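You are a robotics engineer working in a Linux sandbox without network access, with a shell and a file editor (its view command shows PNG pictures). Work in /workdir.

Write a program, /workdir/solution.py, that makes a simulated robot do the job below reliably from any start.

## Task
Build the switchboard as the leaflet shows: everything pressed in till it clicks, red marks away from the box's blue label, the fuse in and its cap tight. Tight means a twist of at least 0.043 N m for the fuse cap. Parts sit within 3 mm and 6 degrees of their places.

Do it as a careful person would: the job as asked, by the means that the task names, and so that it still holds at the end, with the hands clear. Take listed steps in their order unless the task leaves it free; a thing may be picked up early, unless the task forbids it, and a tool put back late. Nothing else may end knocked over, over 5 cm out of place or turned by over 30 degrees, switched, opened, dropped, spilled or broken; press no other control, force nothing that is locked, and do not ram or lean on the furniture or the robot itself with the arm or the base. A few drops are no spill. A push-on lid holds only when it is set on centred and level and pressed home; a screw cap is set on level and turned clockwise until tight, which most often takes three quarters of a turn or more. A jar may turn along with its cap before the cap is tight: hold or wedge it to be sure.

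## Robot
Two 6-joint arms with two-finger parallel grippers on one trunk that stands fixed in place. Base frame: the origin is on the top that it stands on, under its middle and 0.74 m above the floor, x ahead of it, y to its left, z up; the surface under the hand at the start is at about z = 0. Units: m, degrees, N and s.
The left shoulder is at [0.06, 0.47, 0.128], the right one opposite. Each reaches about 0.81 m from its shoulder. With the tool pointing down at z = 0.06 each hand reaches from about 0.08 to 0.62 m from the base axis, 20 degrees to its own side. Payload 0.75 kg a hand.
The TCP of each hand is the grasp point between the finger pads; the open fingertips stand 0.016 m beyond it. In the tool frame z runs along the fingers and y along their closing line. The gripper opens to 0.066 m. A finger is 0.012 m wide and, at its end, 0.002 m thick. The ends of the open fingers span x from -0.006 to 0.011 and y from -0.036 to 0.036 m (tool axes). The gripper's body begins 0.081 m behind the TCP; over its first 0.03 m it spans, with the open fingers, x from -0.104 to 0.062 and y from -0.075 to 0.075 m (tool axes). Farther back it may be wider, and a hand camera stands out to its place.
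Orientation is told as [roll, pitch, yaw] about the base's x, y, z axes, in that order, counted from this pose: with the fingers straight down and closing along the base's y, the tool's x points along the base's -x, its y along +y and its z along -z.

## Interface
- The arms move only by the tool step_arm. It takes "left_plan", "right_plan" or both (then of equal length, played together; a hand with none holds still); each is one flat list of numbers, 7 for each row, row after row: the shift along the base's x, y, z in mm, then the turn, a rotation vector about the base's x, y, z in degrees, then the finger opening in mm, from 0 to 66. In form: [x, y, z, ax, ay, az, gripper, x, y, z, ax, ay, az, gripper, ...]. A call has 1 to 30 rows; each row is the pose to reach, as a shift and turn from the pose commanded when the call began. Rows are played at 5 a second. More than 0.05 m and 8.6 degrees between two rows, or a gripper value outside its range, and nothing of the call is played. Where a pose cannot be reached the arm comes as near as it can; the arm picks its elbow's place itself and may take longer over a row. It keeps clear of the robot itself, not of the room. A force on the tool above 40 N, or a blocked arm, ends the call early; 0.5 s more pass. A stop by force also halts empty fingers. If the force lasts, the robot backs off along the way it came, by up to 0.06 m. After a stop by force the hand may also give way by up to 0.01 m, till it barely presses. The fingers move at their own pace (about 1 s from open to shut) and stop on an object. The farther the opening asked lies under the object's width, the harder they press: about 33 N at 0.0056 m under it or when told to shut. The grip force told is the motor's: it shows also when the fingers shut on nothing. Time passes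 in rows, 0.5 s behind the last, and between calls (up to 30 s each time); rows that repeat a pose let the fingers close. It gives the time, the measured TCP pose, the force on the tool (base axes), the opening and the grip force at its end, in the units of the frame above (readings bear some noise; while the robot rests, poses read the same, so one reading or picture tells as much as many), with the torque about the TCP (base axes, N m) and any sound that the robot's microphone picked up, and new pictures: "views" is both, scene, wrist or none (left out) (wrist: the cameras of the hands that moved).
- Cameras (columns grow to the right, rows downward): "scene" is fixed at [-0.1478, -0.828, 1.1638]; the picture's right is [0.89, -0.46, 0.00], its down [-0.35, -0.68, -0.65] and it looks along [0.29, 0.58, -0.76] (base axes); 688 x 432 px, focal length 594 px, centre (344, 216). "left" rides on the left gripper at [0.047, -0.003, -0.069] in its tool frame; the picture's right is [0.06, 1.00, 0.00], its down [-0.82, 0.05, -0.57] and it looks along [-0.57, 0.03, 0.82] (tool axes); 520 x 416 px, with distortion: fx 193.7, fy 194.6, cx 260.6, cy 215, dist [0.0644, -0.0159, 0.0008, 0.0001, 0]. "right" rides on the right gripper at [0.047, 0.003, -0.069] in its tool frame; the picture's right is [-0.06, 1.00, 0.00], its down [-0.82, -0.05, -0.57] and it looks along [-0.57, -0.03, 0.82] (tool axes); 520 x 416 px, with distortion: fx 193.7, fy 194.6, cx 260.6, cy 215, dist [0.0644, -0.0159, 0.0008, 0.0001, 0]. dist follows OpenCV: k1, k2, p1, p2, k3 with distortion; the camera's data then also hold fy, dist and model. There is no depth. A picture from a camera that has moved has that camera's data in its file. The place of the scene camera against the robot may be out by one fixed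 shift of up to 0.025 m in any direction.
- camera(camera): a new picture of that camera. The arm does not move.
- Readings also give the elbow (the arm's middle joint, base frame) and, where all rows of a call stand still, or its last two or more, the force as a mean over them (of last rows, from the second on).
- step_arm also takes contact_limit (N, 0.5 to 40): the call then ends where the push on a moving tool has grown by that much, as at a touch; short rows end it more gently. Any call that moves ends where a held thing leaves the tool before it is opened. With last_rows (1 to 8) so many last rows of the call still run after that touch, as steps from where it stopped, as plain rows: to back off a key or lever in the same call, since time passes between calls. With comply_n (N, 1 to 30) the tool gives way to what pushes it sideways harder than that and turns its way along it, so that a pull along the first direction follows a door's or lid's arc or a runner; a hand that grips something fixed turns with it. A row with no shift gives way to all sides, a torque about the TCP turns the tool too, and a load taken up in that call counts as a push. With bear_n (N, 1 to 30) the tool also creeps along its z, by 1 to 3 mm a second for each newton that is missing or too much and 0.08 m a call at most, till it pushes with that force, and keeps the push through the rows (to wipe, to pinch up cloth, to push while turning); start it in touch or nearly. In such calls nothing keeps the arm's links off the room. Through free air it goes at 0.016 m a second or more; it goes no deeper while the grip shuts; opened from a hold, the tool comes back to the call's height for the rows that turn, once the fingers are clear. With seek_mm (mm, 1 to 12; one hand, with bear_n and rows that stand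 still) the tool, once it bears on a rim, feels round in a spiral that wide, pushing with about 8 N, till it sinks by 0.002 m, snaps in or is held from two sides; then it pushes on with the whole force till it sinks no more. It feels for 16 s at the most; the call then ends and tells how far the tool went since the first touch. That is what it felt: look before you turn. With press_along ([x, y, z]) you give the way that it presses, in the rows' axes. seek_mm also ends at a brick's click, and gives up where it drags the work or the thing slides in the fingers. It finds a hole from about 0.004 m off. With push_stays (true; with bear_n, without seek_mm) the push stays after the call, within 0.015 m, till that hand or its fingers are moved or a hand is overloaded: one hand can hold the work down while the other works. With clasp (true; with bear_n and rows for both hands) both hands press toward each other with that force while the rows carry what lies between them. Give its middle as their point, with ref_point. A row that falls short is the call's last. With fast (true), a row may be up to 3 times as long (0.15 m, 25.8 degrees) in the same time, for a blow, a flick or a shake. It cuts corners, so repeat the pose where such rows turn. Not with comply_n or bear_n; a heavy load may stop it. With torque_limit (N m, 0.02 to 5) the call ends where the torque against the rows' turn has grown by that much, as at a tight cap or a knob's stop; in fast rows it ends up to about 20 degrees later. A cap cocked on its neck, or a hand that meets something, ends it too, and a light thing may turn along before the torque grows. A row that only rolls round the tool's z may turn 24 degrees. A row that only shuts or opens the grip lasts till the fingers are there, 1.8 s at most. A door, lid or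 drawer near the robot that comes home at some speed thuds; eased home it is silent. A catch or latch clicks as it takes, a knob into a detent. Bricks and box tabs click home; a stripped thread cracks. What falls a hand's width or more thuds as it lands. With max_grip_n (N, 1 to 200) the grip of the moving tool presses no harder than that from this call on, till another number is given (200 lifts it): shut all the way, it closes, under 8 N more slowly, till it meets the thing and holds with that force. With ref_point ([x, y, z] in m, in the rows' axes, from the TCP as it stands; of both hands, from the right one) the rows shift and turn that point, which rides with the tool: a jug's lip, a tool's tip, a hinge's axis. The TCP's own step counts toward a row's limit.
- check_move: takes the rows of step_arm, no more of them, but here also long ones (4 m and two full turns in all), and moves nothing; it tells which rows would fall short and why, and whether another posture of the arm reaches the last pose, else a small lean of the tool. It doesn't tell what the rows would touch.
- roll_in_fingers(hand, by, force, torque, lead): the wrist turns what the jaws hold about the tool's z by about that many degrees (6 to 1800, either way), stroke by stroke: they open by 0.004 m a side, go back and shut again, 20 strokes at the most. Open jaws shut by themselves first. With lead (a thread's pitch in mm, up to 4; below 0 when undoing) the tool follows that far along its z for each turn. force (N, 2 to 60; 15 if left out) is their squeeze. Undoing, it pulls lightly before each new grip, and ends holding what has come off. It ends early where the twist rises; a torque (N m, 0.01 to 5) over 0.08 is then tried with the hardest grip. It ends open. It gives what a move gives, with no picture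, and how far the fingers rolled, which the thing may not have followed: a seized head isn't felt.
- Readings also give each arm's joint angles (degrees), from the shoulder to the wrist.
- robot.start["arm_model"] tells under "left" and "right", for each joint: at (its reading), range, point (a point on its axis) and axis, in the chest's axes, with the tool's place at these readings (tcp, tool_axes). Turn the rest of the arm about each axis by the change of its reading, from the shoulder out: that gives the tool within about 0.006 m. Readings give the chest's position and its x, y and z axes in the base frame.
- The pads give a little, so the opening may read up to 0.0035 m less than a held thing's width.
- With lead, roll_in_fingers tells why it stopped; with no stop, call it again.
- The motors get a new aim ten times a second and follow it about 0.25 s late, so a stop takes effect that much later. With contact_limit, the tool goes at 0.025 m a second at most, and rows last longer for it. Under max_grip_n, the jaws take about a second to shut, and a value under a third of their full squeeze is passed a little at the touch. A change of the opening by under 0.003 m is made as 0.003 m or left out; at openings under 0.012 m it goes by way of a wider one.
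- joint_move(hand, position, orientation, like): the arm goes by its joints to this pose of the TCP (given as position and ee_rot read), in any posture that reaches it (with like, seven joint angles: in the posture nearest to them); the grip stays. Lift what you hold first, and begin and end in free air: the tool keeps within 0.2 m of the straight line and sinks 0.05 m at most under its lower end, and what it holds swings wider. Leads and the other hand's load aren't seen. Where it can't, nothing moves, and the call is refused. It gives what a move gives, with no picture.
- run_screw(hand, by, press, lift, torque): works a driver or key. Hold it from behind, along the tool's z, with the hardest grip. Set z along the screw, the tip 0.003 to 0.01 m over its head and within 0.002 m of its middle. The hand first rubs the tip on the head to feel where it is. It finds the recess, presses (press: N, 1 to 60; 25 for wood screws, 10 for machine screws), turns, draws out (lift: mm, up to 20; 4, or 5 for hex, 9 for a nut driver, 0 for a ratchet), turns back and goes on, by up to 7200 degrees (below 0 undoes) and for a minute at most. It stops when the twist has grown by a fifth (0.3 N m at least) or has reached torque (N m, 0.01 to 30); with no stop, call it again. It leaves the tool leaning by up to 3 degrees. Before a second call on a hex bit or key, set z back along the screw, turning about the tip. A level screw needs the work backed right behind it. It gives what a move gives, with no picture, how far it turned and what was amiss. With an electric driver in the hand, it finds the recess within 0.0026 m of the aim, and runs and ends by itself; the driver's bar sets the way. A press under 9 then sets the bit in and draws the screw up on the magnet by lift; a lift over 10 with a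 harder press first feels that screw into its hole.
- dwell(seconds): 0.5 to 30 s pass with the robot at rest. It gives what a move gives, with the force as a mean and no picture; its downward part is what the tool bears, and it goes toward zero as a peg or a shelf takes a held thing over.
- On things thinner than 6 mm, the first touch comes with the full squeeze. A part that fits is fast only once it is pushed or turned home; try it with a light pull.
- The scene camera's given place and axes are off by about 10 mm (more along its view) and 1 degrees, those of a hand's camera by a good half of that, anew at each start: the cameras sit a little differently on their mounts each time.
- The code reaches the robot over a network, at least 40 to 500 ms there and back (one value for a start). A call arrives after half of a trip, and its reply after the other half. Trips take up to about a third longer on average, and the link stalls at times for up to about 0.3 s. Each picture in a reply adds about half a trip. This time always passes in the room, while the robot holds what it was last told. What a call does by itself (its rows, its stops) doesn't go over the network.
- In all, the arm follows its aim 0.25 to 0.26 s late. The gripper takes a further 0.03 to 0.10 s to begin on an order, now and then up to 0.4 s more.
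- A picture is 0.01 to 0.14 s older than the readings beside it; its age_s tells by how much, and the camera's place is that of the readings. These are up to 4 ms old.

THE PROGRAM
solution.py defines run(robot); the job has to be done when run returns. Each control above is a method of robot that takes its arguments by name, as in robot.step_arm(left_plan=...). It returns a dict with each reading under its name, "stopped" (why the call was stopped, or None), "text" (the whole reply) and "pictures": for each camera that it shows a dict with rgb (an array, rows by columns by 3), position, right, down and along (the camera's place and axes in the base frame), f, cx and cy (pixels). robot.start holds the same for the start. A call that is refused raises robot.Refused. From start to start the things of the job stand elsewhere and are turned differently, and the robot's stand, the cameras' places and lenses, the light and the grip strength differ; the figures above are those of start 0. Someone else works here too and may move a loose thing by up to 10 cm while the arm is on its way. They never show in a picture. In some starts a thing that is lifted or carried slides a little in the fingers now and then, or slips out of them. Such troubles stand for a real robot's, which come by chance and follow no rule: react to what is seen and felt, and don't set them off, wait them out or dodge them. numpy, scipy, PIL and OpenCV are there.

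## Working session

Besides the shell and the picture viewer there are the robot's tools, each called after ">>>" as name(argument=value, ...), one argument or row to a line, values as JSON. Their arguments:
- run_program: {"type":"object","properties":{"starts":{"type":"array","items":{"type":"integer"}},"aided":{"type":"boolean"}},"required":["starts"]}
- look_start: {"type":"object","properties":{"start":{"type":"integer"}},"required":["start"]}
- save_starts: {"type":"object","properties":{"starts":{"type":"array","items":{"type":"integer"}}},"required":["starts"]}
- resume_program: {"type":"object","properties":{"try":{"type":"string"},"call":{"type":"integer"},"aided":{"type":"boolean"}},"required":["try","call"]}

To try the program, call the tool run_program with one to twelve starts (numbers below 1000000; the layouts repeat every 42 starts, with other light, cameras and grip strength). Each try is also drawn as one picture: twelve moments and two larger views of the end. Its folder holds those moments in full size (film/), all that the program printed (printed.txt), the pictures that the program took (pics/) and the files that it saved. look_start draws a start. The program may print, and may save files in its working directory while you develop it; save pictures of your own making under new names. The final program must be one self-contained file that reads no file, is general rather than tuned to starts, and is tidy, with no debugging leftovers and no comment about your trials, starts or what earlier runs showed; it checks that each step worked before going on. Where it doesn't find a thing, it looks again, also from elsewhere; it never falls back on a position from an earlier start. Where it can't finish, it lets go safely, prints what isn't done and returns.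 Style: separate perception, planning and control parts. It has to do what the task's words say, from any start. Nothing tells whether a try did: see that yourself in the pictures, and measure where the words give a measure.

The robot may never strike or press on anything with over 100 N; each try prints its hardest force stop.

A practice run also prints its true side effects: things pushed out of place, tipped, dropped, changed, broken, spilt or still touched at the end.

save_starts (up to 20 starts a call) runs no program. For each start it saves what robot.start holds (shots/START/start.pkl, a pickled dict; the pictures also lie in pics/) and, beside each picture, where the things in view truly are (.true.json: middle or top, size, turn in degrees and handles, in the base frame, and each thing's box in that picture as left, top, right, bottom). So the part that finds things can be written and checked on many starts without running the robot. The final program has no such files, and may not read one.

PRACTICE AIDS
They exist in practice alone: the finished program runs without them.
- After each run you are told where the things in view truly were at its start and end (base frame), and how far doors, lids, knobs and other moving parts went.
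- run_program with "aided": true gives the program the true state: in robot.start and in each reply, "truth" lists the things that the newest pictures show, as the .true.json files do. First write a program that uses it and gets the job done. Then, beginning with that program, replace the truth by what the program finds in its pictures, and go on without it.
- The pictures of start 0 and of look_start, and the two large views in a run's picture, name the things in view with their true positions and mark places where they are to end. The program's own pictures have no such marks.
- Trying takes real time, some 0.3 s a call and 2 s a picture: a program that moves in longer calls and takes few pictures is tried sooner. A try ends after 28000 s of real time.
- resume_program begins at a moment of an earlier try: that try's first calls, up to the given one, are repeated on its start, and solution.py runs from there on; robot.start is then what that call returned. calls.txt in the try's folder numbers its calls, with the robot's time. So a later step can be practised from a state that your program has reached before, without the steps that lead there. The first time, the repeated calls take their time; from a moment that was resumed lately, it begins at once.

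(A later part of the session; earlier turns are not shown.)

>>> run_program(
  starts=[434,435,436,437,438,439,440,441,442,443,444,445],
)

```text
start 434: the program ran to its end; ended at 2402 s after 1272 calls; force stops 0; side effects: none; picture: runs/069_start434/film.png
truly, at the start (base frame, m): switchboard box middle [0.29, -0.019, 0.02], turned 83.0 degrees; switch module middle [0.47, 0.103, 0.011], turned 9.0 degrees; socket module middle [0.381, 0.12, 0.016], turned -175.0 degrees; switch module middle [0.283, 0.224, 0.011], turned 121.0 degrees; socket module middle [0.451, -0.151, 0.016], turned -131.0 degrees; fuse holder module middle [0.13, -0.008, 0.011], turned 8.0 degrees; pilot light module middle [0.232, 0.122, 0.01], turned -61.0 degrees; switch module middle [0.142, 0.188, 0.011], turned -46.0 degrees; bell push module middle [0.143, 0.118, 0.01], turned -118.0 degrees; fan regulator module middle [0.085, -0.35, 0.021], turned -86.0 degrees; regulator knob middle [0.469, -0.078, 0.008], turned 125.0 degrees; fuse cap middle [0.299, -0.459, 0.009], turned -62.0 degrees; cover frame middle [0.405, 0.266, 0.004], turned 72.0 degrees; cover frame middle [0.322, -0.293, 0.004], turned -74.0 degrees; switchboard leaflet middle [0.619, -0.045, 0.133], turned -90.0 degrees; fuse block middle [0.195, -0.248, 0.008], turned -67.0 degrees
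truly, at the end (base frame, m): switchboard box middle [0.297, -0.015, 0.02], turned 77.0 degrees; switch module middle [0.246, -0.061, 0.035], turned 76.0 degrees; socket module middle [0.27, 0.038, 0.034], turned 77.0 degrees; switch module middle [0.262, 0.005, 0.035], turned 76.0 degrees; socket module middle [0.254, -0.028, 0.034], turned 76.0 degrees; fuse holder module middle [0.322, -0.079, 0.036], turned -104.0 degrees; pilot light module middle [0.327, -0.057, 0.034], turned 76.0 degrees; switch module middle [0.333, -0.035, 0.036], turned 76.0 degrees; bell push module middle [0.338, -0.013, 0.035], turned 76.0 degrees; fan regulator module middle [0.346, 0.019, 0.039], turned 77.0 degrees; regulator knob middle [0.346, 0.019, 0.058], turned 76.0 degrees; fuse cap middle [0.322, -0.079, 0.058], turned -125.0 degrees; cover frame middle [0.335, -0.024, 0.044], turned -103.0 degrees; cover frame middle [0.26, -0.006, 0.044], turned 77.0 degrees; lamp oil bowl middle [0.33, 0.465, 0.012], turned -90.0 degrees; long lamp stem middle [0.21, 0.55, 0.04], turned -90.0 degrees
Trouble with module 3 (switch): the switch slipped out of the fingers.
Trouble with module 9 (regulator): the regulator slipped out of the fingers.
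Trouble with cover frame 2: the frame slipped out of the fingers.
Trouble with cover frame 2: the frame did not click.

start 435: the program ran to its end; ended at 1773 s after 988 calls; force stops 0; side effects: none; picture: runs/069_start435/film.png
truly, at the start (base frame, m): switchboard box middle [0.278, -0.103, 0.02], turned 94.0 degrees; cartridge fuse middle [0.394, -0.4, 0.021], turned -119.0 degrees; switch module middle [0.466, 0.087, 0.011], turned 60.0 degrees; socket module middle [0.109, -0.106, 0.016], turned 0.0 degrees; switch module middle [0.147, -0.046, 0.011], turned 178.0 degrees; socket module middle [0.416, -0.204, 0.016], turned 160.0 degrees; fuse holder module middle [0.336, 0.26, 0.011], turned 149.0 degrees; pilot light module middle [0.126, 0.168, 0.01], turned 154.0 degrees; switch module middle [0.386, 0.039, 0.011], turned -55.0 degrees; bell push module middle [0.204, 0.157, 0.01], turned 33.0 degrees; fan regulator module middle [0.299, -0.34, 0.021], turned -108.0 degrees; regulator knob middle [0.419, -0.089, 0.008], turned 137.0 degrees; fuse cap middle [0.221, -0.448, 0.009], turned -18.0 degrees; cover frame middle [0.462, 0.215, 0.004], turned -71.0 degrees; cover frame middle [0.134, -0.283, 0.004], turned -85.0 degrees; fuse block middle [0.394, -0.4, 0.008], turned -119.0 degrees
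truly, at the end (base frame, m): switchboard box middle [0.278, -0.106, 0.02], turned 94.0 degrees; switch module middle [0.239, -0.098, 0.035], turned 93.0 degrees; socket module middle [0.241, -0.131, 0.034], turned 94.0 degrees; switch module middle [0.317, -0.115, 0.036], turned 94.0 degrees; socket module middle [0.236, -0.064, 0.034], turned 94.0 degrees; fuse holder module middle [0.32, -0.16, 0.036], turned -86.0 degrees; pilot light module middle [0.319, -0.137, 0.034], turned -86.0 degrees; switch module middle [0.242, -0.165, 0.036], turned 94.0 degrees; bell push module middle [0.316, -0.092, 0.035], turned 94.0 degrees; fan regulator module middle [0.314, -0.059, 0.039], turned 94.0 degrees; regulator knob middle [0.314, -0.059, 0.058], turned 96.0 degrees; fuse cap middle [0.32, -0.16, 0.058], turned -164.0 degrees; cover frame middle [0.317, -0.104, 0.044], turned -86.0 degrees; cover frame middle [0.239, -0.109, 0.044], turned 94.0 degrees; long lamp stem middle [0.21, 0.5, 0.04], turned -90.0 degrees; lamp finial middle [0.35, 0.525, 0.024], turned -90.0 degrees

start 436: the program ran to its end; ended at 2070 s after 1205 calls; force stops 0; side effects: none; picture: runs/069_start436/film.png
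truly, at the start (base frame, m): switchboard box middle [0.3, 0.055, 0.02], turned -90.0 degrees; cartridge fuse middle [0.299, -0.305, 0.021], turned -97.0 degrees; switch module middle [0.173, 0.089, 0.011], turned -138.0 degrees; socket module middle [0.028, -0.295, 0.016], turned 90.0 degrees; switch module middle [0.416, 0.102, 0.011], turned 49.0 degrees; socket module middle [0.474, -0.107, 0.016], turned -157.0 degrees; fuse holder module middle [0.25, 0.346, 0.011], turned -57.0 degrees; pilot light module middle [0.448, 0.211, 0.01], turned 107.0 degrees; switch module middle [0.067, 0.162, 0.011], turned -136.0 degrees; bell push module middle [0.313, 0.201, 0.01], turned -40.0 degrees; fan regulator module middle [0.203, -0.076, 0.021], turned -89.0 degrees; regulator knob middle [0.199, -0.225, 0.008], turned 175.0 degrees; fuse cap middle [0.457, 0.002, 0.009], turned -144.0 degrees; cover frame middle [0.368, 0.387, 0.004], turned 54.0 degrees; cover frame middle [0.492, -0.263, 0.004], turned -9.0 degrees; fuse block middle [0.299, -0.305, 0.008], turned -97.0 degrees
truly, at the end (base frame, m): switchboard box middle [0.299, 0.057, 0.02], turned -91.0 degrees; switch module middle [0.339, 0.113, 0.036], turned -91.0 degrees; socket module middle [0.338, 0.012, 0.034], turned -91.0 degrees; switch module middle [0.338, 0.045, 0.036], turned -91.0 degrees; socket module middle [0.339, 0.079, 0.034], turned -91.0 degrees; fuse holder module middle [0.26, 0.114, 0.036], turned 89.0 degrees; pilot light module middle [0.26, 0.091, 0.034], turned 89.0 degrees; switch module middle [0.26, 0.069, 0.035], turned -91.0 degrees; bell push module middle [0.26, 0.046, 0.035], turned -91.0 degrees; fan regulator module middle [0.26, 0.013, 0.039], turned -91.0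 degrees; regulator knob middle [0.26, 0.013, 0.058], turned -91.0 degrees; fuse cap middle [0.26, 0.114, 0.058], turned 4.0 degrees; cover frame middle [0.26, 0.058, 0.044], turned 89.0 degrees; cover frame middle [0.338, 0.057, 0.044], turned -91.0 degrees; lamp oil bowl middle [0.33, 0.565, 0.012], turned -90.0 degrees; wide lamp collar middle [0.21, 0.57, 0.006], turned -90.0 degrees
Trouble with module 3 (switch): the switch is not where or what it seemed.

start 437: the program ran to its end; ended at 1685 s after 1005 calls; force stops 0; side effects: none; picture: runs/069_start437/film.png
truly, at the start (base frame, m): switchboard box middle [0.216, 0.007, 0.02], turned 145.0 degrees; cartridge fuse middle [0.262, -0.338, 0.021], turned -90.0 degrees; switch module middle [0.275, 0.196, 0.011], turned 169.0 degrees; socket module middle [0.532, -0.354, 0.016], turned -157.0 degrees; switch module middle [0.471, 0.333, 0.011], turned 33.0 degrees; socket module middle [0.487, -0.076, 0.016], turned -14.0 degrees; fuse holder module middle [0.398, -0.13, 0.011], turned -64.0 degrees; pilot light module middle [0.214, 0.286, 0.01], turned 30.0 degrees; switch module middle [0.351, 0.27, 0.011], turned 41.0 degrees; bell push module middle [0.514, 0.031, 0.01], turned 139.0 degrees; fan regulator module middle [0.291, -0.272, 0.021], turned 109.0 degrees; regulator knob middle [0.327, -0.204, 0.008], turned -102.0 degrees; fuse cap middle [0.132, -0.186, 0.009], turned -82.0 degrees; cover frame middle [0.445, 0.152, 0.004], turned -34.0 degrees; cover frame middle [0.508, -0.196, 0.004], turned -92.0 degrees; fuse block middle [0.262, -0.338, 0.008], turned -90.0 degrees
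truly, at the end (base frame, m): switchboard box middle [0.216, 0.006, 0.02], turned 146.0 degrees; switch module middle [0.185, -0.02, 0.036], turned 146.0 degrees; socket module middle [0.157, -0.001, 0.034], turned 145.0 degrees; switch module middle [0.247, 0.032, 0.036], turned 146.0 degrees; socket module middle [0.212, -0.039, 0.034], turned 146.0 degrees; fuse holder module middle [0.285, 0.007, 0.036], turned -35.0 degrees; pilot light module middle [0.265, 0.019, 0.034], turned 146.0 degrees; switch module middle [0.24, -0.058, 0.036], turned 145.0 degrees; bell push module middle [0.229, 0.045, 0.036], turned 145.0 degrees; fan regulator module middle [0.201, 0.064, 0.039], turned 146.0 degrees; regulator knob middle [0.201, 0.064, 0.058], turned 145.0 degrees; fuse cap middle [0.284, 0.007, 0.058], turned 56.0 degrees; cover frame middle [0.238, 0.038, 0.044], turned -34.0 degrees; cover frame middle [0.194, -0.026, 0.044], turned 146.0 degrees; wide lamp collar middle [0.26, 0.52, 0.006], turned -90.0 degrees; lamp oil bowl middle [0.38, 0.515, 0.012], turned -90.0 degrees

start 438: the program ran to its end; ended at 1847 s after 1085 calls; force stops 0; side effects: none; picture: runs/069_start438/film.png
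truly, at the start (base frame, m): switchboard box middle [0.393, -0.003, 0.02], turned -92.0 degrees; switch module middle [0.524, 0.09, 0.011], turned 4.0 degrees; socket module middle [0.183, -0.404, 0.016], turned -99.0 degrees; switch module middle [0.195, 0.39, 0.011], turned 159.0 degrees; socket module middle [0.447, -0.38, 0.016], turned -106.0 degrees; fuse holder module middle [0.213, -0.101, 0.011], turned 164.0 degrees; pilot light module middle [0.323, 0.178, 0.01], turned 5.0 degrees; switch module middle [0.229, 0.047, 0.011], turned -98.0 degrees; bell push module middle [0.287, 0.298, 0.01], turned 41.0 degrees; fan regulator module middle [0.277, -0.198, 0.021], turned -42.0 degrees; regulator knob middle [0.19, 0.109, 0.008], turned -3.0 degrees; fuse cap middle [0.537, -0.035, 0.009], turned -128.0 degrees; cover frame middle [0.487, 0.265, 0.004], turned -88.0 degrees; cover frame middle [0.442, -0.223, 0.004], turned -95.0 degrees; fuse block middle [0.291, -0.283, 0.008], turned -106.0 degrees; switchboard leaflet middle [0.669, 0.005, 0.133], turned -90.0 degrees
truly, at the end (base frame, m): switchboard box middle [0.394, -0.001, 0.02], turned -93.0 degrees; switch module middle [0.433, -0.014, 0.035], turned -93.0 degrees; socket module middle [0.431, -0.048, 0.034], turned -93.0 degrees; switch module middle [0.356, 0.012, 0.035], turned -93.0 degrees; socket module middle [0.435, 0.02, 0.034], turned -93.0 degrees; fuse holder module middle [0.358, 0.057, 0.036], turned -93.0 degrees; pilot light module middle [0.357, 0.035, 0.035], turned -93.0 degrees; switch module middle [0.436, 0.053, 0.036], turned -93.0 degrees; bell push module middle [0.355, -0.01, 0.035], turned -93.0 degrees; fan regulator module middle [0.353, -0.044, 0.039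], turned -93.0 degrees; regulator knob middle [0.353, -0.044, 0.058], turned -92.0 degrees; fuse cap middle [0.358, 0.057, 0.058], turned -153.0 degrees; cover frame middle [0.355, 0.001, 0.044], turned -93.0 degrees; cover frame middle [0.433, -0.003, 0.044], turned -93.0 degrees; wide lamp collar middle [0.26, 0.52, 0.006], turned -90.0 degrees; long lamp stem middle [0.26, 0.6, 0.04], turned -90.0 degrees

start 439: the program ran to its end; ended at 1767 s after 1075 calls; force stops 0; side effects: none; picture: runs/069_start439/film.png
truly, at the start (base frame, m): switchboard box middle [0.354, 0.085, 0.02], turned -7.0 degrees; cartridge fuse middle [0.237, -0.248, 0.021], turned -118.0 degrees; switch module middle [0.14, 0.098, 0.011], turned 7.0 degrees; socket module middle [0.079, -0.257, 0.016], turned -77.0 degrees; switch module middle [0.327, 0.413, 0.011], turned 172.0 degrees; socket module middle [0.154, -0.183, 0.016], turned -6.0 degrees; fuse holder module middle [0.469, 0.221, 0.011], turned 131.0 degrees; pilot light module middle [0.302, 0.276, 0.01], turned 179.0 degrees; switch module middle [0.061, 0.229, 0.011], turned 33.0 degrees; bell push module middle [0.226, 0.343, 0.01], turned 80.0 degrees; fan regulator module middle [0.193, -0.094, 0.021], turned -51.0 degrees; regulator knob middle [0.154, -0.265, 0.008], turned 61.0 degrees; fuse cap middle [0.521, -0.247, 0.009], turned -153.0 degrees; cover frame middle [0.482, 0.384, 0.004], turned 105.0 degrees; cover frame middle [0.307, -0.109, 0.004], turned -125.0 degrees; fuse block middle [0.237, -0.248, 0.008], turned -118.0 degrees
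truly, at the end (base frame, m): switchboard box middle [0.354, 0.084, 0.02], turned -7.0 degrees; switch module middle [0.302, 0.13, 0.035], turned -7.0 degrees; socket module middle [0.403, 0.117, 0.034], turned -7.0 degrees; switch module middle [0.369, 0.121, 0.035], turned -7.0 degrees; socket module middle [0.336, 0.125, 0.034], turned -7.0 degrees; fuse holder module middle [0.293, 0.052, 0.036], turned 173.0 degrees; pilot light module middle [0.315, 0.05, 0.034], turned -7.0 degrees; switch module middle [0.338, 0.047, 0.035], turned -7.0 degrees; bell push module middle [0.36, 0.044, 0.035], turned -7.0 degrees; fan regulator module middle [0.394, 0.04, 0.039], turned -7.0 degrees; regulator knob middle [0.394, 0.04, 0.058], turned -7.0 degrees; fuse cap middle [0.293, 0.052, 0.058], turned 113.0 degrees; cover frame middle [0.349, 0.045, 0.044], turned 173.0 degrees; cover frame middle [0.358, 0.123, 0.044], turned 173.0 degrees; lamp oil bowl middle [0.33, 0.565, 0.012], turned -90.0 degrees; wide lamp collar middle [0.21, 0.57, 0.006], turned -90.0 degrees

start 440: the program ran to its end; ended at 2051 s after 1016 calls; force stops 0; side effects: none; picture: runs/069_start440/film.png
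truly, at the start (base frame, m): switchboard box middle [0.41, -0.244, 0.02], turned -88.0 degrees; cartridge fuse middle [0.359, -0.481, 0.021], turned -125.0 degrees; switch module middle [0.305, -0.011, 0.011], turned 75.0 degrees; socket module middle [0.225, -0.413, 0.016], turned -139.0 degrees; switch module middle [0.2, -0.242, 0.011], turned -21.0 degrees; socket module middle [0.163, -0.603, 0.016], turned 0.0 degrees; fuse holder module middle [0.175, 0.006, 0.011], turned -155.0 degrees; pilot light module middle [0.463, -0.03, 0.01], turned 5.0 degrees; switch module middle [0.243, -0.094, 0.011], turned -173.0 degrees; bell push module middle [0.204, -0.16, 0.01], turned -173.0 degrees; fan regulator module middle [0.374, -0.601, 0.021], turned 100.0 degrees; regulator knob middle [0.259, -0.352, 0.008], turned -92.0 degrees; fuse cap middle [0.424, -0.366, 0.009], turned 178.0 degrees; cover frame middle [0.263, 0.191, 0.004], turned 156.0 degrees; cover frame middle [0.478, -0.472, 0.004], turned -120.0 degrees; lamp finial middle [0.4, 0.425, 0.024], turned -90.0 degrees
truly, at the end (base frame, m): switchboard box middle [0.408, -0.246, 0.02], turned -88.0 degrees; switch module middle [0.446, -0.188, 0.036], turned -88.0 degrees; socket module middle [0.447, -0.222, 0.034], turned -88.0 degrees; switch module middle [0.369, -0.236, 0.035], turned -88.0 degrees; socket module middle [0.449, -0.29, 0.034], turned -88.0 degrees; fuse holder module middle [0.367, -0.191, 0.036], turned 92.0 degrees; pilot light module middle [0.368, -0.214, 0.034], turned -88.0 degrees; switch module middle [0.448, -0.256, 0.035], turned -88.0 degrees; bell push module middle [0.37, -0.259, 0.035], turned -88.0 degrees; fan regulator module middle [0.371, -0.292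, 0.039], turned -88.0 degrees; regulator knob middle [0.371, -0.292, 0.058], turned -88.0 degrees; fuse cap middle [0.367, -0.191, 0.058], turned 114.0 degrees; cover frame middle [0.37, -0.247, 0.044], turned 92.0 degrees; cover frame middle [0.447, -0.245, 0.044], turned 92.0 degrees; fuse block middle [0.358, -0.48, 0.008], turned -125.0 degrees; lamp finial middle [0.4, 0.425, 0.024], turned -90.0 degrees
Trouble with module 3 (switch): the switch is not where or what it seemed.

start 441: the program ran to its end; ended at 1740 s after 1067 calls; force stops 0; side effects: none; picture: runs/069_start441/film.png
truly, at the start (base frame, m): switchboard box middle [0.387, 0.0, 0.02], turned -91.0 degrees; cartridge fuse middle [0.363, -0.23, 0.021], turned -122.0 degrees; switch module middle [0.512, -0.057, 0.011], turned -43.0 degrees; socket module middle [0.139, -0.147, 0.016], turned 80.0 degrees; switch module middle [0.468, 0.18, 0.011], turned 90.0 degrees; socket module middle [0.495, -0.136, 0.016], turned -176.0 degrees; fuse holder module middle [0.16, 0.044, 0.011], turned -19.0 degrees; pilot light module middle [0.128, 0.276, 0.01], turned 65.0 degrees; switch module middle [0.29, 0.37, 0.011], turned 29.0 degrees; bell push module middle [0.386, 0.19, 0.01], turned 11.0 degrees; fan regulator module middle [0.271, -0.369, 0.021], turned 103.0 degrees; regulator knob middle [0.242, -0.189, 0.008], turned -71.0 degrees; fuse cap middle [0.388, -0.134, 0.009], turned -8.0 degrees; cover frame middle [0.457, 0.33, 0.004], turned -60.0 degrees; cover frame middle [0.489, -0.308, 0.004], turned 3.0 degrees; fuse block middle [0.363, -0.23, 0.008], turned -122.0 degrees
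truly, at the end (base frame, m): switchboard box middle [0.384, 0.0, 0.02], turned -96.0 degrees; switch module middle [0.346, 0.015, 0.035], turned -96.0 degrees; socket module middle [0.418, -0.049, 0.034], turned -96.0 degrees; switch module middle [0.421, -0.016, 0.035], turned -96.0 degrees; socket module middle [0.425, 0.018, 0.034], turned -96.0 degrees; fuse holder module middle [0.351, 0.06, 0.036], turned 84.0 degrees; pilot light module middle [0.349, 0.037, 0.034], turned 84.0 degrees; switch module middle [0.429, 0.051, 0.035], turned -96.0 degrees; bell push module middle [0.344, -0.007, 0.035], turned -97.0 degrees; fan regulator module middle [0.341, -0.041, 0.039], turned -96.0 degrees; regulator knob middle [0.341, -0.041, 0.058], turned -97.0 degrees; fuse cap middle [0.351, 0.06, 0.058], turned 25.0 degrees; cover frame middle [0.345, 0.004, 0.044], turned -96.0 degrees; cover frame middle [0.423, -0.005, 0.044], turned -96.0 degrees; wide lamp collar middle [0.26, 0.52, 0.006], turned -90.0 degrees; long lamp stem middle [0.26, 0.6, 0.04], turned -90.0 degrees

start 442: the program ran to its end; ended at 2057 s after 1037 calls; force stops 0; side effects: none; picture: runs/069_start442/film.png
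truly, at the start (base frame, m): switchboard box middle [0.345, 0.057, 0.02], turned -87.0 degrees; cartridge fuse middle [0.47, -0.243, 0.021], turned -111.0 degrees; switch module middle [0.478, 0.114, 0.011], turned 173.0 degrees; socket module middle [0.212, -0.334, 0.016], turned 30.0 degrees; switch module middle [0.394, 0.266, 0.011], turned -178.0 degrees; socket module middle [0.291, -0.251, 0.016], turned 146.0 degrees; fuse holder module middle [0.214, 0.132, 0.011], turned 23.0 degrees; pilot light module middle [0.108, 0.12, 0.01], turned -40.0 degrees; switch module middle [0.315, 0.236, 0.011], turned -131.0 degrees; bell push module middle [0.324, 0.46, 0.01], turned -49.0 degrees; fan regulator module middle [0.218, -0.161, 0.021], turned 129.0 degrees; regulator knob middle [0.464, 0.042, 0.008], turned -57.0 degrees; fuse cap middle [0.12, -0.27, 0.009], turned 169.0 degrees; cover frame middle [0.551, 0.336, 0.004], turned 180.0 degrees; cover frame middle [0.383, -0.138, 0.004], turned 154.0 degrees; fuse block middle [0.47, -0.243, 0.008], turned -111.0 degrees
truly, at the end (base frame, m): switchboard box middle [0.345, 0.059, 0.02], turned -89.0 degrees; switch module middle [0.306, 0.069, 0.036], turned -89.0 degrees; socket module middle [0.385, 0.014, 0.034], turned -89.0 degrees; switch module middle [0.384, 0.048, 0.036], turned -89.0 degrees; socket module middle [0.384, 0.082, 0.034], turned -89.0 degrees; fuse holder module middle [0.305, 0.114, 0.036], turned 91.0 degrees; pilot light module middle [0.305, 0.092, 0.034], turned -89.0 degrees; switch module middle [0.383, 0.115, 0.036], turned -89.0 degrees; bell push module middle [0.306, 0.047, 0.035], turned -89.0 degrees; fan regulator module middle [0.307, 0.013, 0.039], turned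 -89.0 degrees; regulator knob middle [0.307, 0.013, 0.058], turned -88.0 degrees; fuse cap middle [0.305, 0.114, 0.058], turned -64.0 degrees; cover frame middle [0.306, 0.058, 0.044], turned -89.0 degrees; cover frame middle [0.384, 0.059, 0.044], turned 91.0 degrees; wide lamp collar middle [0.26, 0.57, 0.006], turned -90.0 degrees; lamp oil bowl middle [0.38, 0.565, 0.012], turned -90.0 degrees
Trouble with knob: the knob is not clearly seen.

start 443: the program ran to its end; ended at 2303 s after 1539 calls; force stops 0; side effects: none; picture: runs/069_start443/film.png
truly, at the start (base frame, m): switchboard box middle [0.448, -0.008, 0.02], turned 179.0 degrees; cartridge fuse middle [0.406, -0.292, 0.021], turned -57.0 degrees; switch module middle [0.168, -0.052, 0.011], turned 40.0 degrees; socket module middle [0.245, -0.372, 0.016], turned -112.0 degrees; switch module middle [0.256, 0.163, 0.011], turned -32.0 degrees; socket module middle [0.303, -0.023, 0.016], turned 130.0 degrees; fuse holder module middle [0.258, 0.054, 0.011], turned 90.0 degrees; pilot light module middle [0.349, 0.372, 0.01], turned -103.0 degrees; switch module middle [0.262, 0.271, 0.011], turned -177.0 degrees; bell push module middle [0.465, 0.135, 0.01], turned -50.0 degrees; fan regulator module middle [0.329, -0.498, 0.021], turned -68.0 degrees; regulator knob middle [0.228, -0.197, 0.008], turned 58.0 degrees; fuse cap middle [0.431, -0.166, 0.009], turned -124.0 degrees; cover frame middle [0.357, 0.257, 0.004], turned 82.0 degrees; cover frame middle [0.549, -0.358, 0.004], turned 46.0 degrees; fuse block middle [0.406, -0.292, 0.008], turned -57.0 degrees
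truly, at the end (base frame, m): switchboard box middle [0.445, -0.012, 0.02], turned 180.0 degrees; switch module middle [0.433, -0.05, 0.036], turned 180.0 degrees; socket module middle [0.467, -0.051, 0.034], turned 180.0 degrees; switch module middle [0.501, -0.051, 0.036], turned 180.0 degrees; socket module middle [0.4, -0.05, 0.034], turned 180.0 degrees; fuse holder module middle [0.501, 0.028, 0.036], turned 180.0 degrees; pilot light module middle [0.479, 0.028, 0.034], turned 180.0 degrees; switch module middle [0.456, 0.028, 0.036], turned -180.0 degrees; bell push module middle [0.434, 0.028, 0.035], turned 180.0 degrees; fan regulator module middle [0.4, 0.028, 0.039], turned 180.0 degrees; regulator knob middle [0.4, 0.028, 0.058], turned 180.0 degrees; fuse cap middle [0.501, 0.028, 0.058], turned -59.0 degrees; cover frame middle [0.445, 0.027, 0.044], turned 180.0 degrees; cover frame middle [0.445, -0.051, 0.044], turned 179.0 degrees; wide lamp collar middle [0.26, 0.47, 0.006], turned -90.0 degrees; lamp oil bowl middle [0.38, 0.465, 0.012], turned -90.0 degrees

start 444: the program ran to its end; ended at 2003 s after 1000 calls; force stops 0; side effects: none; picture: runs/069_start444/film.png
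truly, at the start (base frame, m): switchboard box middle [0.345, -0.051, 0.02], turned -2.0 degrees; cartridge fuse middle [0.277, -0.341, 0.021], turned -88.0 degrees; switch module middle [0.406, 0.086, 0.011], turned 139.0 degrees; socket module middle [0.53, -0.262, 0.016], turned 7.0 degrees; switch module middle [0.285, 0.189, 0.011], turned -19.0 degrees; socket module middle [0.2, -0.243, 0.016], turned -79.0 degrees; fuse holder module middle [0.296, 0.104, 0.011], turned 45.0 degrees; pilot light module middle [0.236, 0.352, 0.01], turned 50.0 degrees; switch module middle [0.122, 0.128, 0.011], turned -117.0 degrees; bell push module middle [0.193, -0.034, 0.01], turned 62.0 degrees; fan regulator module middle [0.398, -0.461, 0.021], turned -5.0 degrees; regulator knob middle [0.313, -0.218, 0.008], turned 171.0 degrees; fuse cap middle [0.148, 0.028, 0.009], turned 70.0 degrees; cover frame middle [0.396, 0.334, 0.004], turned -129.0 degrees; cover frame middle [0.408, -0.245, 0.004], turned 77.0 degrees; fuse block middle [0.277, -0.341, 0.008], turned -88.0 degrees
truly, at the end (base frame, m): switchboard box middle [0.347, -0.055, 0.02], turned -7.0 degrees; switch module middle [0.331, -0.092, 0.035], turned -7.0 degrees; socket module middle [0.329, -0.013, 0.034], turned -7.0 degrees; switch module middle [0.295, -0.009, 0.036], turned -7.0 degrees; socket module middle [0.396, -0.021, 0.034], turned -7.0 degrees; fuse holder module middle [0.286, -0.087, 0.036], turned -7.0 degrees; pilot light module middle [0.309, -0.09, 0.034], turned -7.0 degrees; switch module middle [0.362, -0.017, 0.036], turned -7.0 degrees; bell push module middle [0.353, -0.095, 0.035], turned -7.0 degrees; fan regulator module middle [0.387, -0.098, 0.039], turned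 -7.0 degrees; regulator knob middle [0.387, -0.098, 0.058], turned -7.0 degrees; fuse cap middle [0.286, -0.087, 0.058], turned 4.0 degrees; cover frame middle [0.342, -0.093, 0.044], turned 173.0 degrees; cover frame middle [0.351, -0.016, 0.044], turned 173.0 degrees; lamp oil bowl middle [0.33, 0.515, 0.012], turned -90.0 degrees; wide lamp collar middle [0.21, 0.52, 0.006], turned -90.0 degrees
Trouble with module 5 (fuse holder): the fuse holder is not where or what it seemed.

start 445: the program ran to its end; ended at 1967 s after 1154 calls; force stops 0; side effects: none; picture: runs/069_start445/film.png
truly, at the start (base frame, m): switchboard box middle [0.393, 0.108, 0.02], turned -178.0 degrees; cartridge fuse middle [0.43, -0.265, 0.021], turned -54.0 degrees; switch module middle [0.567, 0.271, 0.011], turned -25.0 degrees; socket module middle [0.317, -0.425, 0.016], turned 121.0 degrees; switch module middle [0.282, 0.322, 0.011], turned -54.0 degrees; socket module middle [0.239, -0.191, 0.016], turned -98.0 degrees; fuse holder module middle [0.125, 0.27, 0.011], turned 76.0 degrees; pilot light module middle [0.155, -0.023, 0.01], turned 19.0 degrees; switch module middle [0.255, 0.42, 0.011], turned 52.0 degrees; bell push module middle [0.211, 0.13, 0.01], turned -13.0 degrees; fan regulator module middle [0.197, -0.36, 0.021], turned 46.0 degrees; regulator knob middle [0.305, -0.06, 0.008], turned -133.0 degrees; fuse cap middle [0.336, -0.13, 0.009], turned 9.0 degrees; cover frame middle [0.438, 0.311, 0.004], turned -48.0 degrees; cover frame middle [0.476, -0.101, 0.004], turned 105.0 degrees; fuse block middle [0.43, -0.265, 0.008], turned -54.0 degrees
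truly, at the end (base frame, m): switchboard box middle [0.395, 0.109, 0.02], turned -179.0 degrees; switch module middle [0.452, 0.071, 0.036], turned -179.0 degrees; socket module middle [0.351, 0.069, 0.034], turned -179.0 degrees; switch module middle [0.405, 0.148, 0.036], turned -179.0 degrees; socket module middle [0.418, 0.071, 0.034], turned -179.0 degrees; fuse holder module middle [0.45, 0.149, 0.036], turned 1.0 degrees; pilot light module middle [0.428, 0.149, 0.034], turned -179.0 degrees; switch module middle [0.384, 0.07, 0.036], turned -179.0 degrees; bell push module middle [0.383, 0.148, 0.035], turned -179.0 degrees; fan regulator module middle [0.349, 0.147, 0.039], turned -179.0 degrees; regulator knob middle [0.349, 0.147, 0.058], turned -178.0 degrees; fuse cap middle [0.45, 0.149, 0.058], turned 165.0 degrees; cover frame middle [0.395, 0.07, 0.044], turned 1.0 degrees; cover frame middle [0.394, 0.148, 0.044], turned 1.0 degrees; wide lamp collar middle [0.26, 0.52, 0.006], turned -90.0 degrees; long lamp stem middle [0.26, 0.6, 0.04], turned -90.0 degrees
Trouble with module 7 (switch): the hand could not get down to the switch.
```

```bash
cd /workdir; cmp solution.py dev/solution_final_c.py && cmp solution.py runs/069_start445/solution.py && echo "solution.py is the tested file"; python - <<'E'
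import cv2,glob,numpy as np
out=[]
for d in sorted(glob.glob('/workdir/runs/069_*')):
    f=sorted(glob.glob(d+'/pics/*.png'),key=lambda f:int(f.split('/')[-1].split('_')[0]))[-1]
    im=cv2.imread(f)[30:350,70:450].copy(); cv2.putText(im,d[-3:],(5,22),0,0.7,(255,255,255),2); out.append(im)
cv2.imwrite('/workdir/m1.png',np.vstack([np.hstack(out[i:i+4]) for i in (0,4,8)]))
E
```

```text
solution.py is the tested file
```

View /workdir/m1.png

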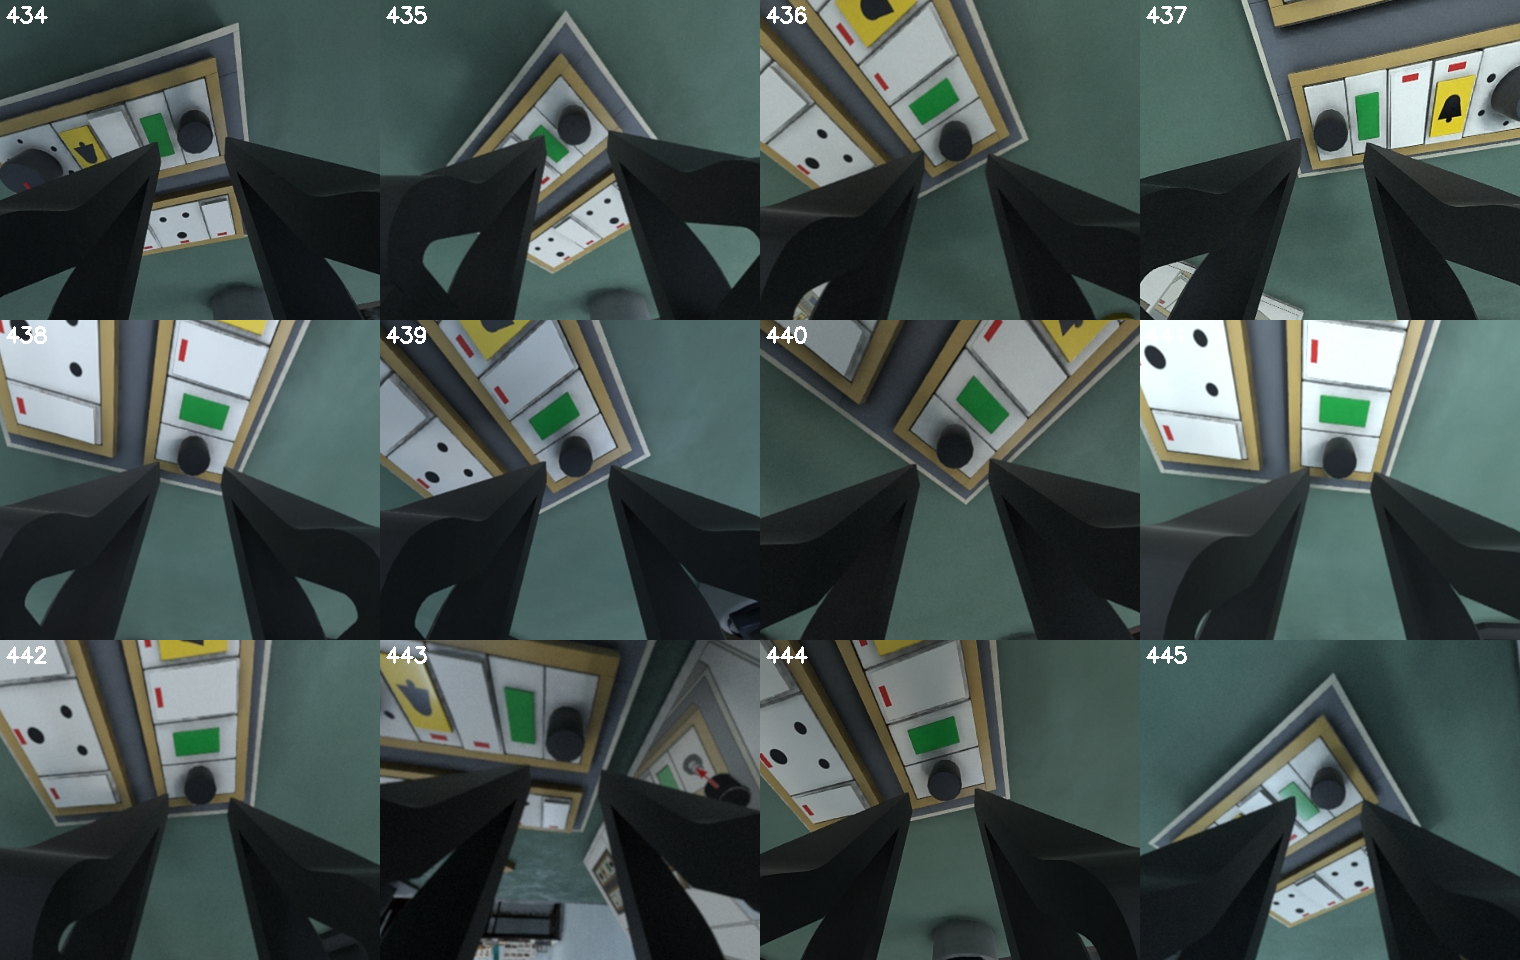

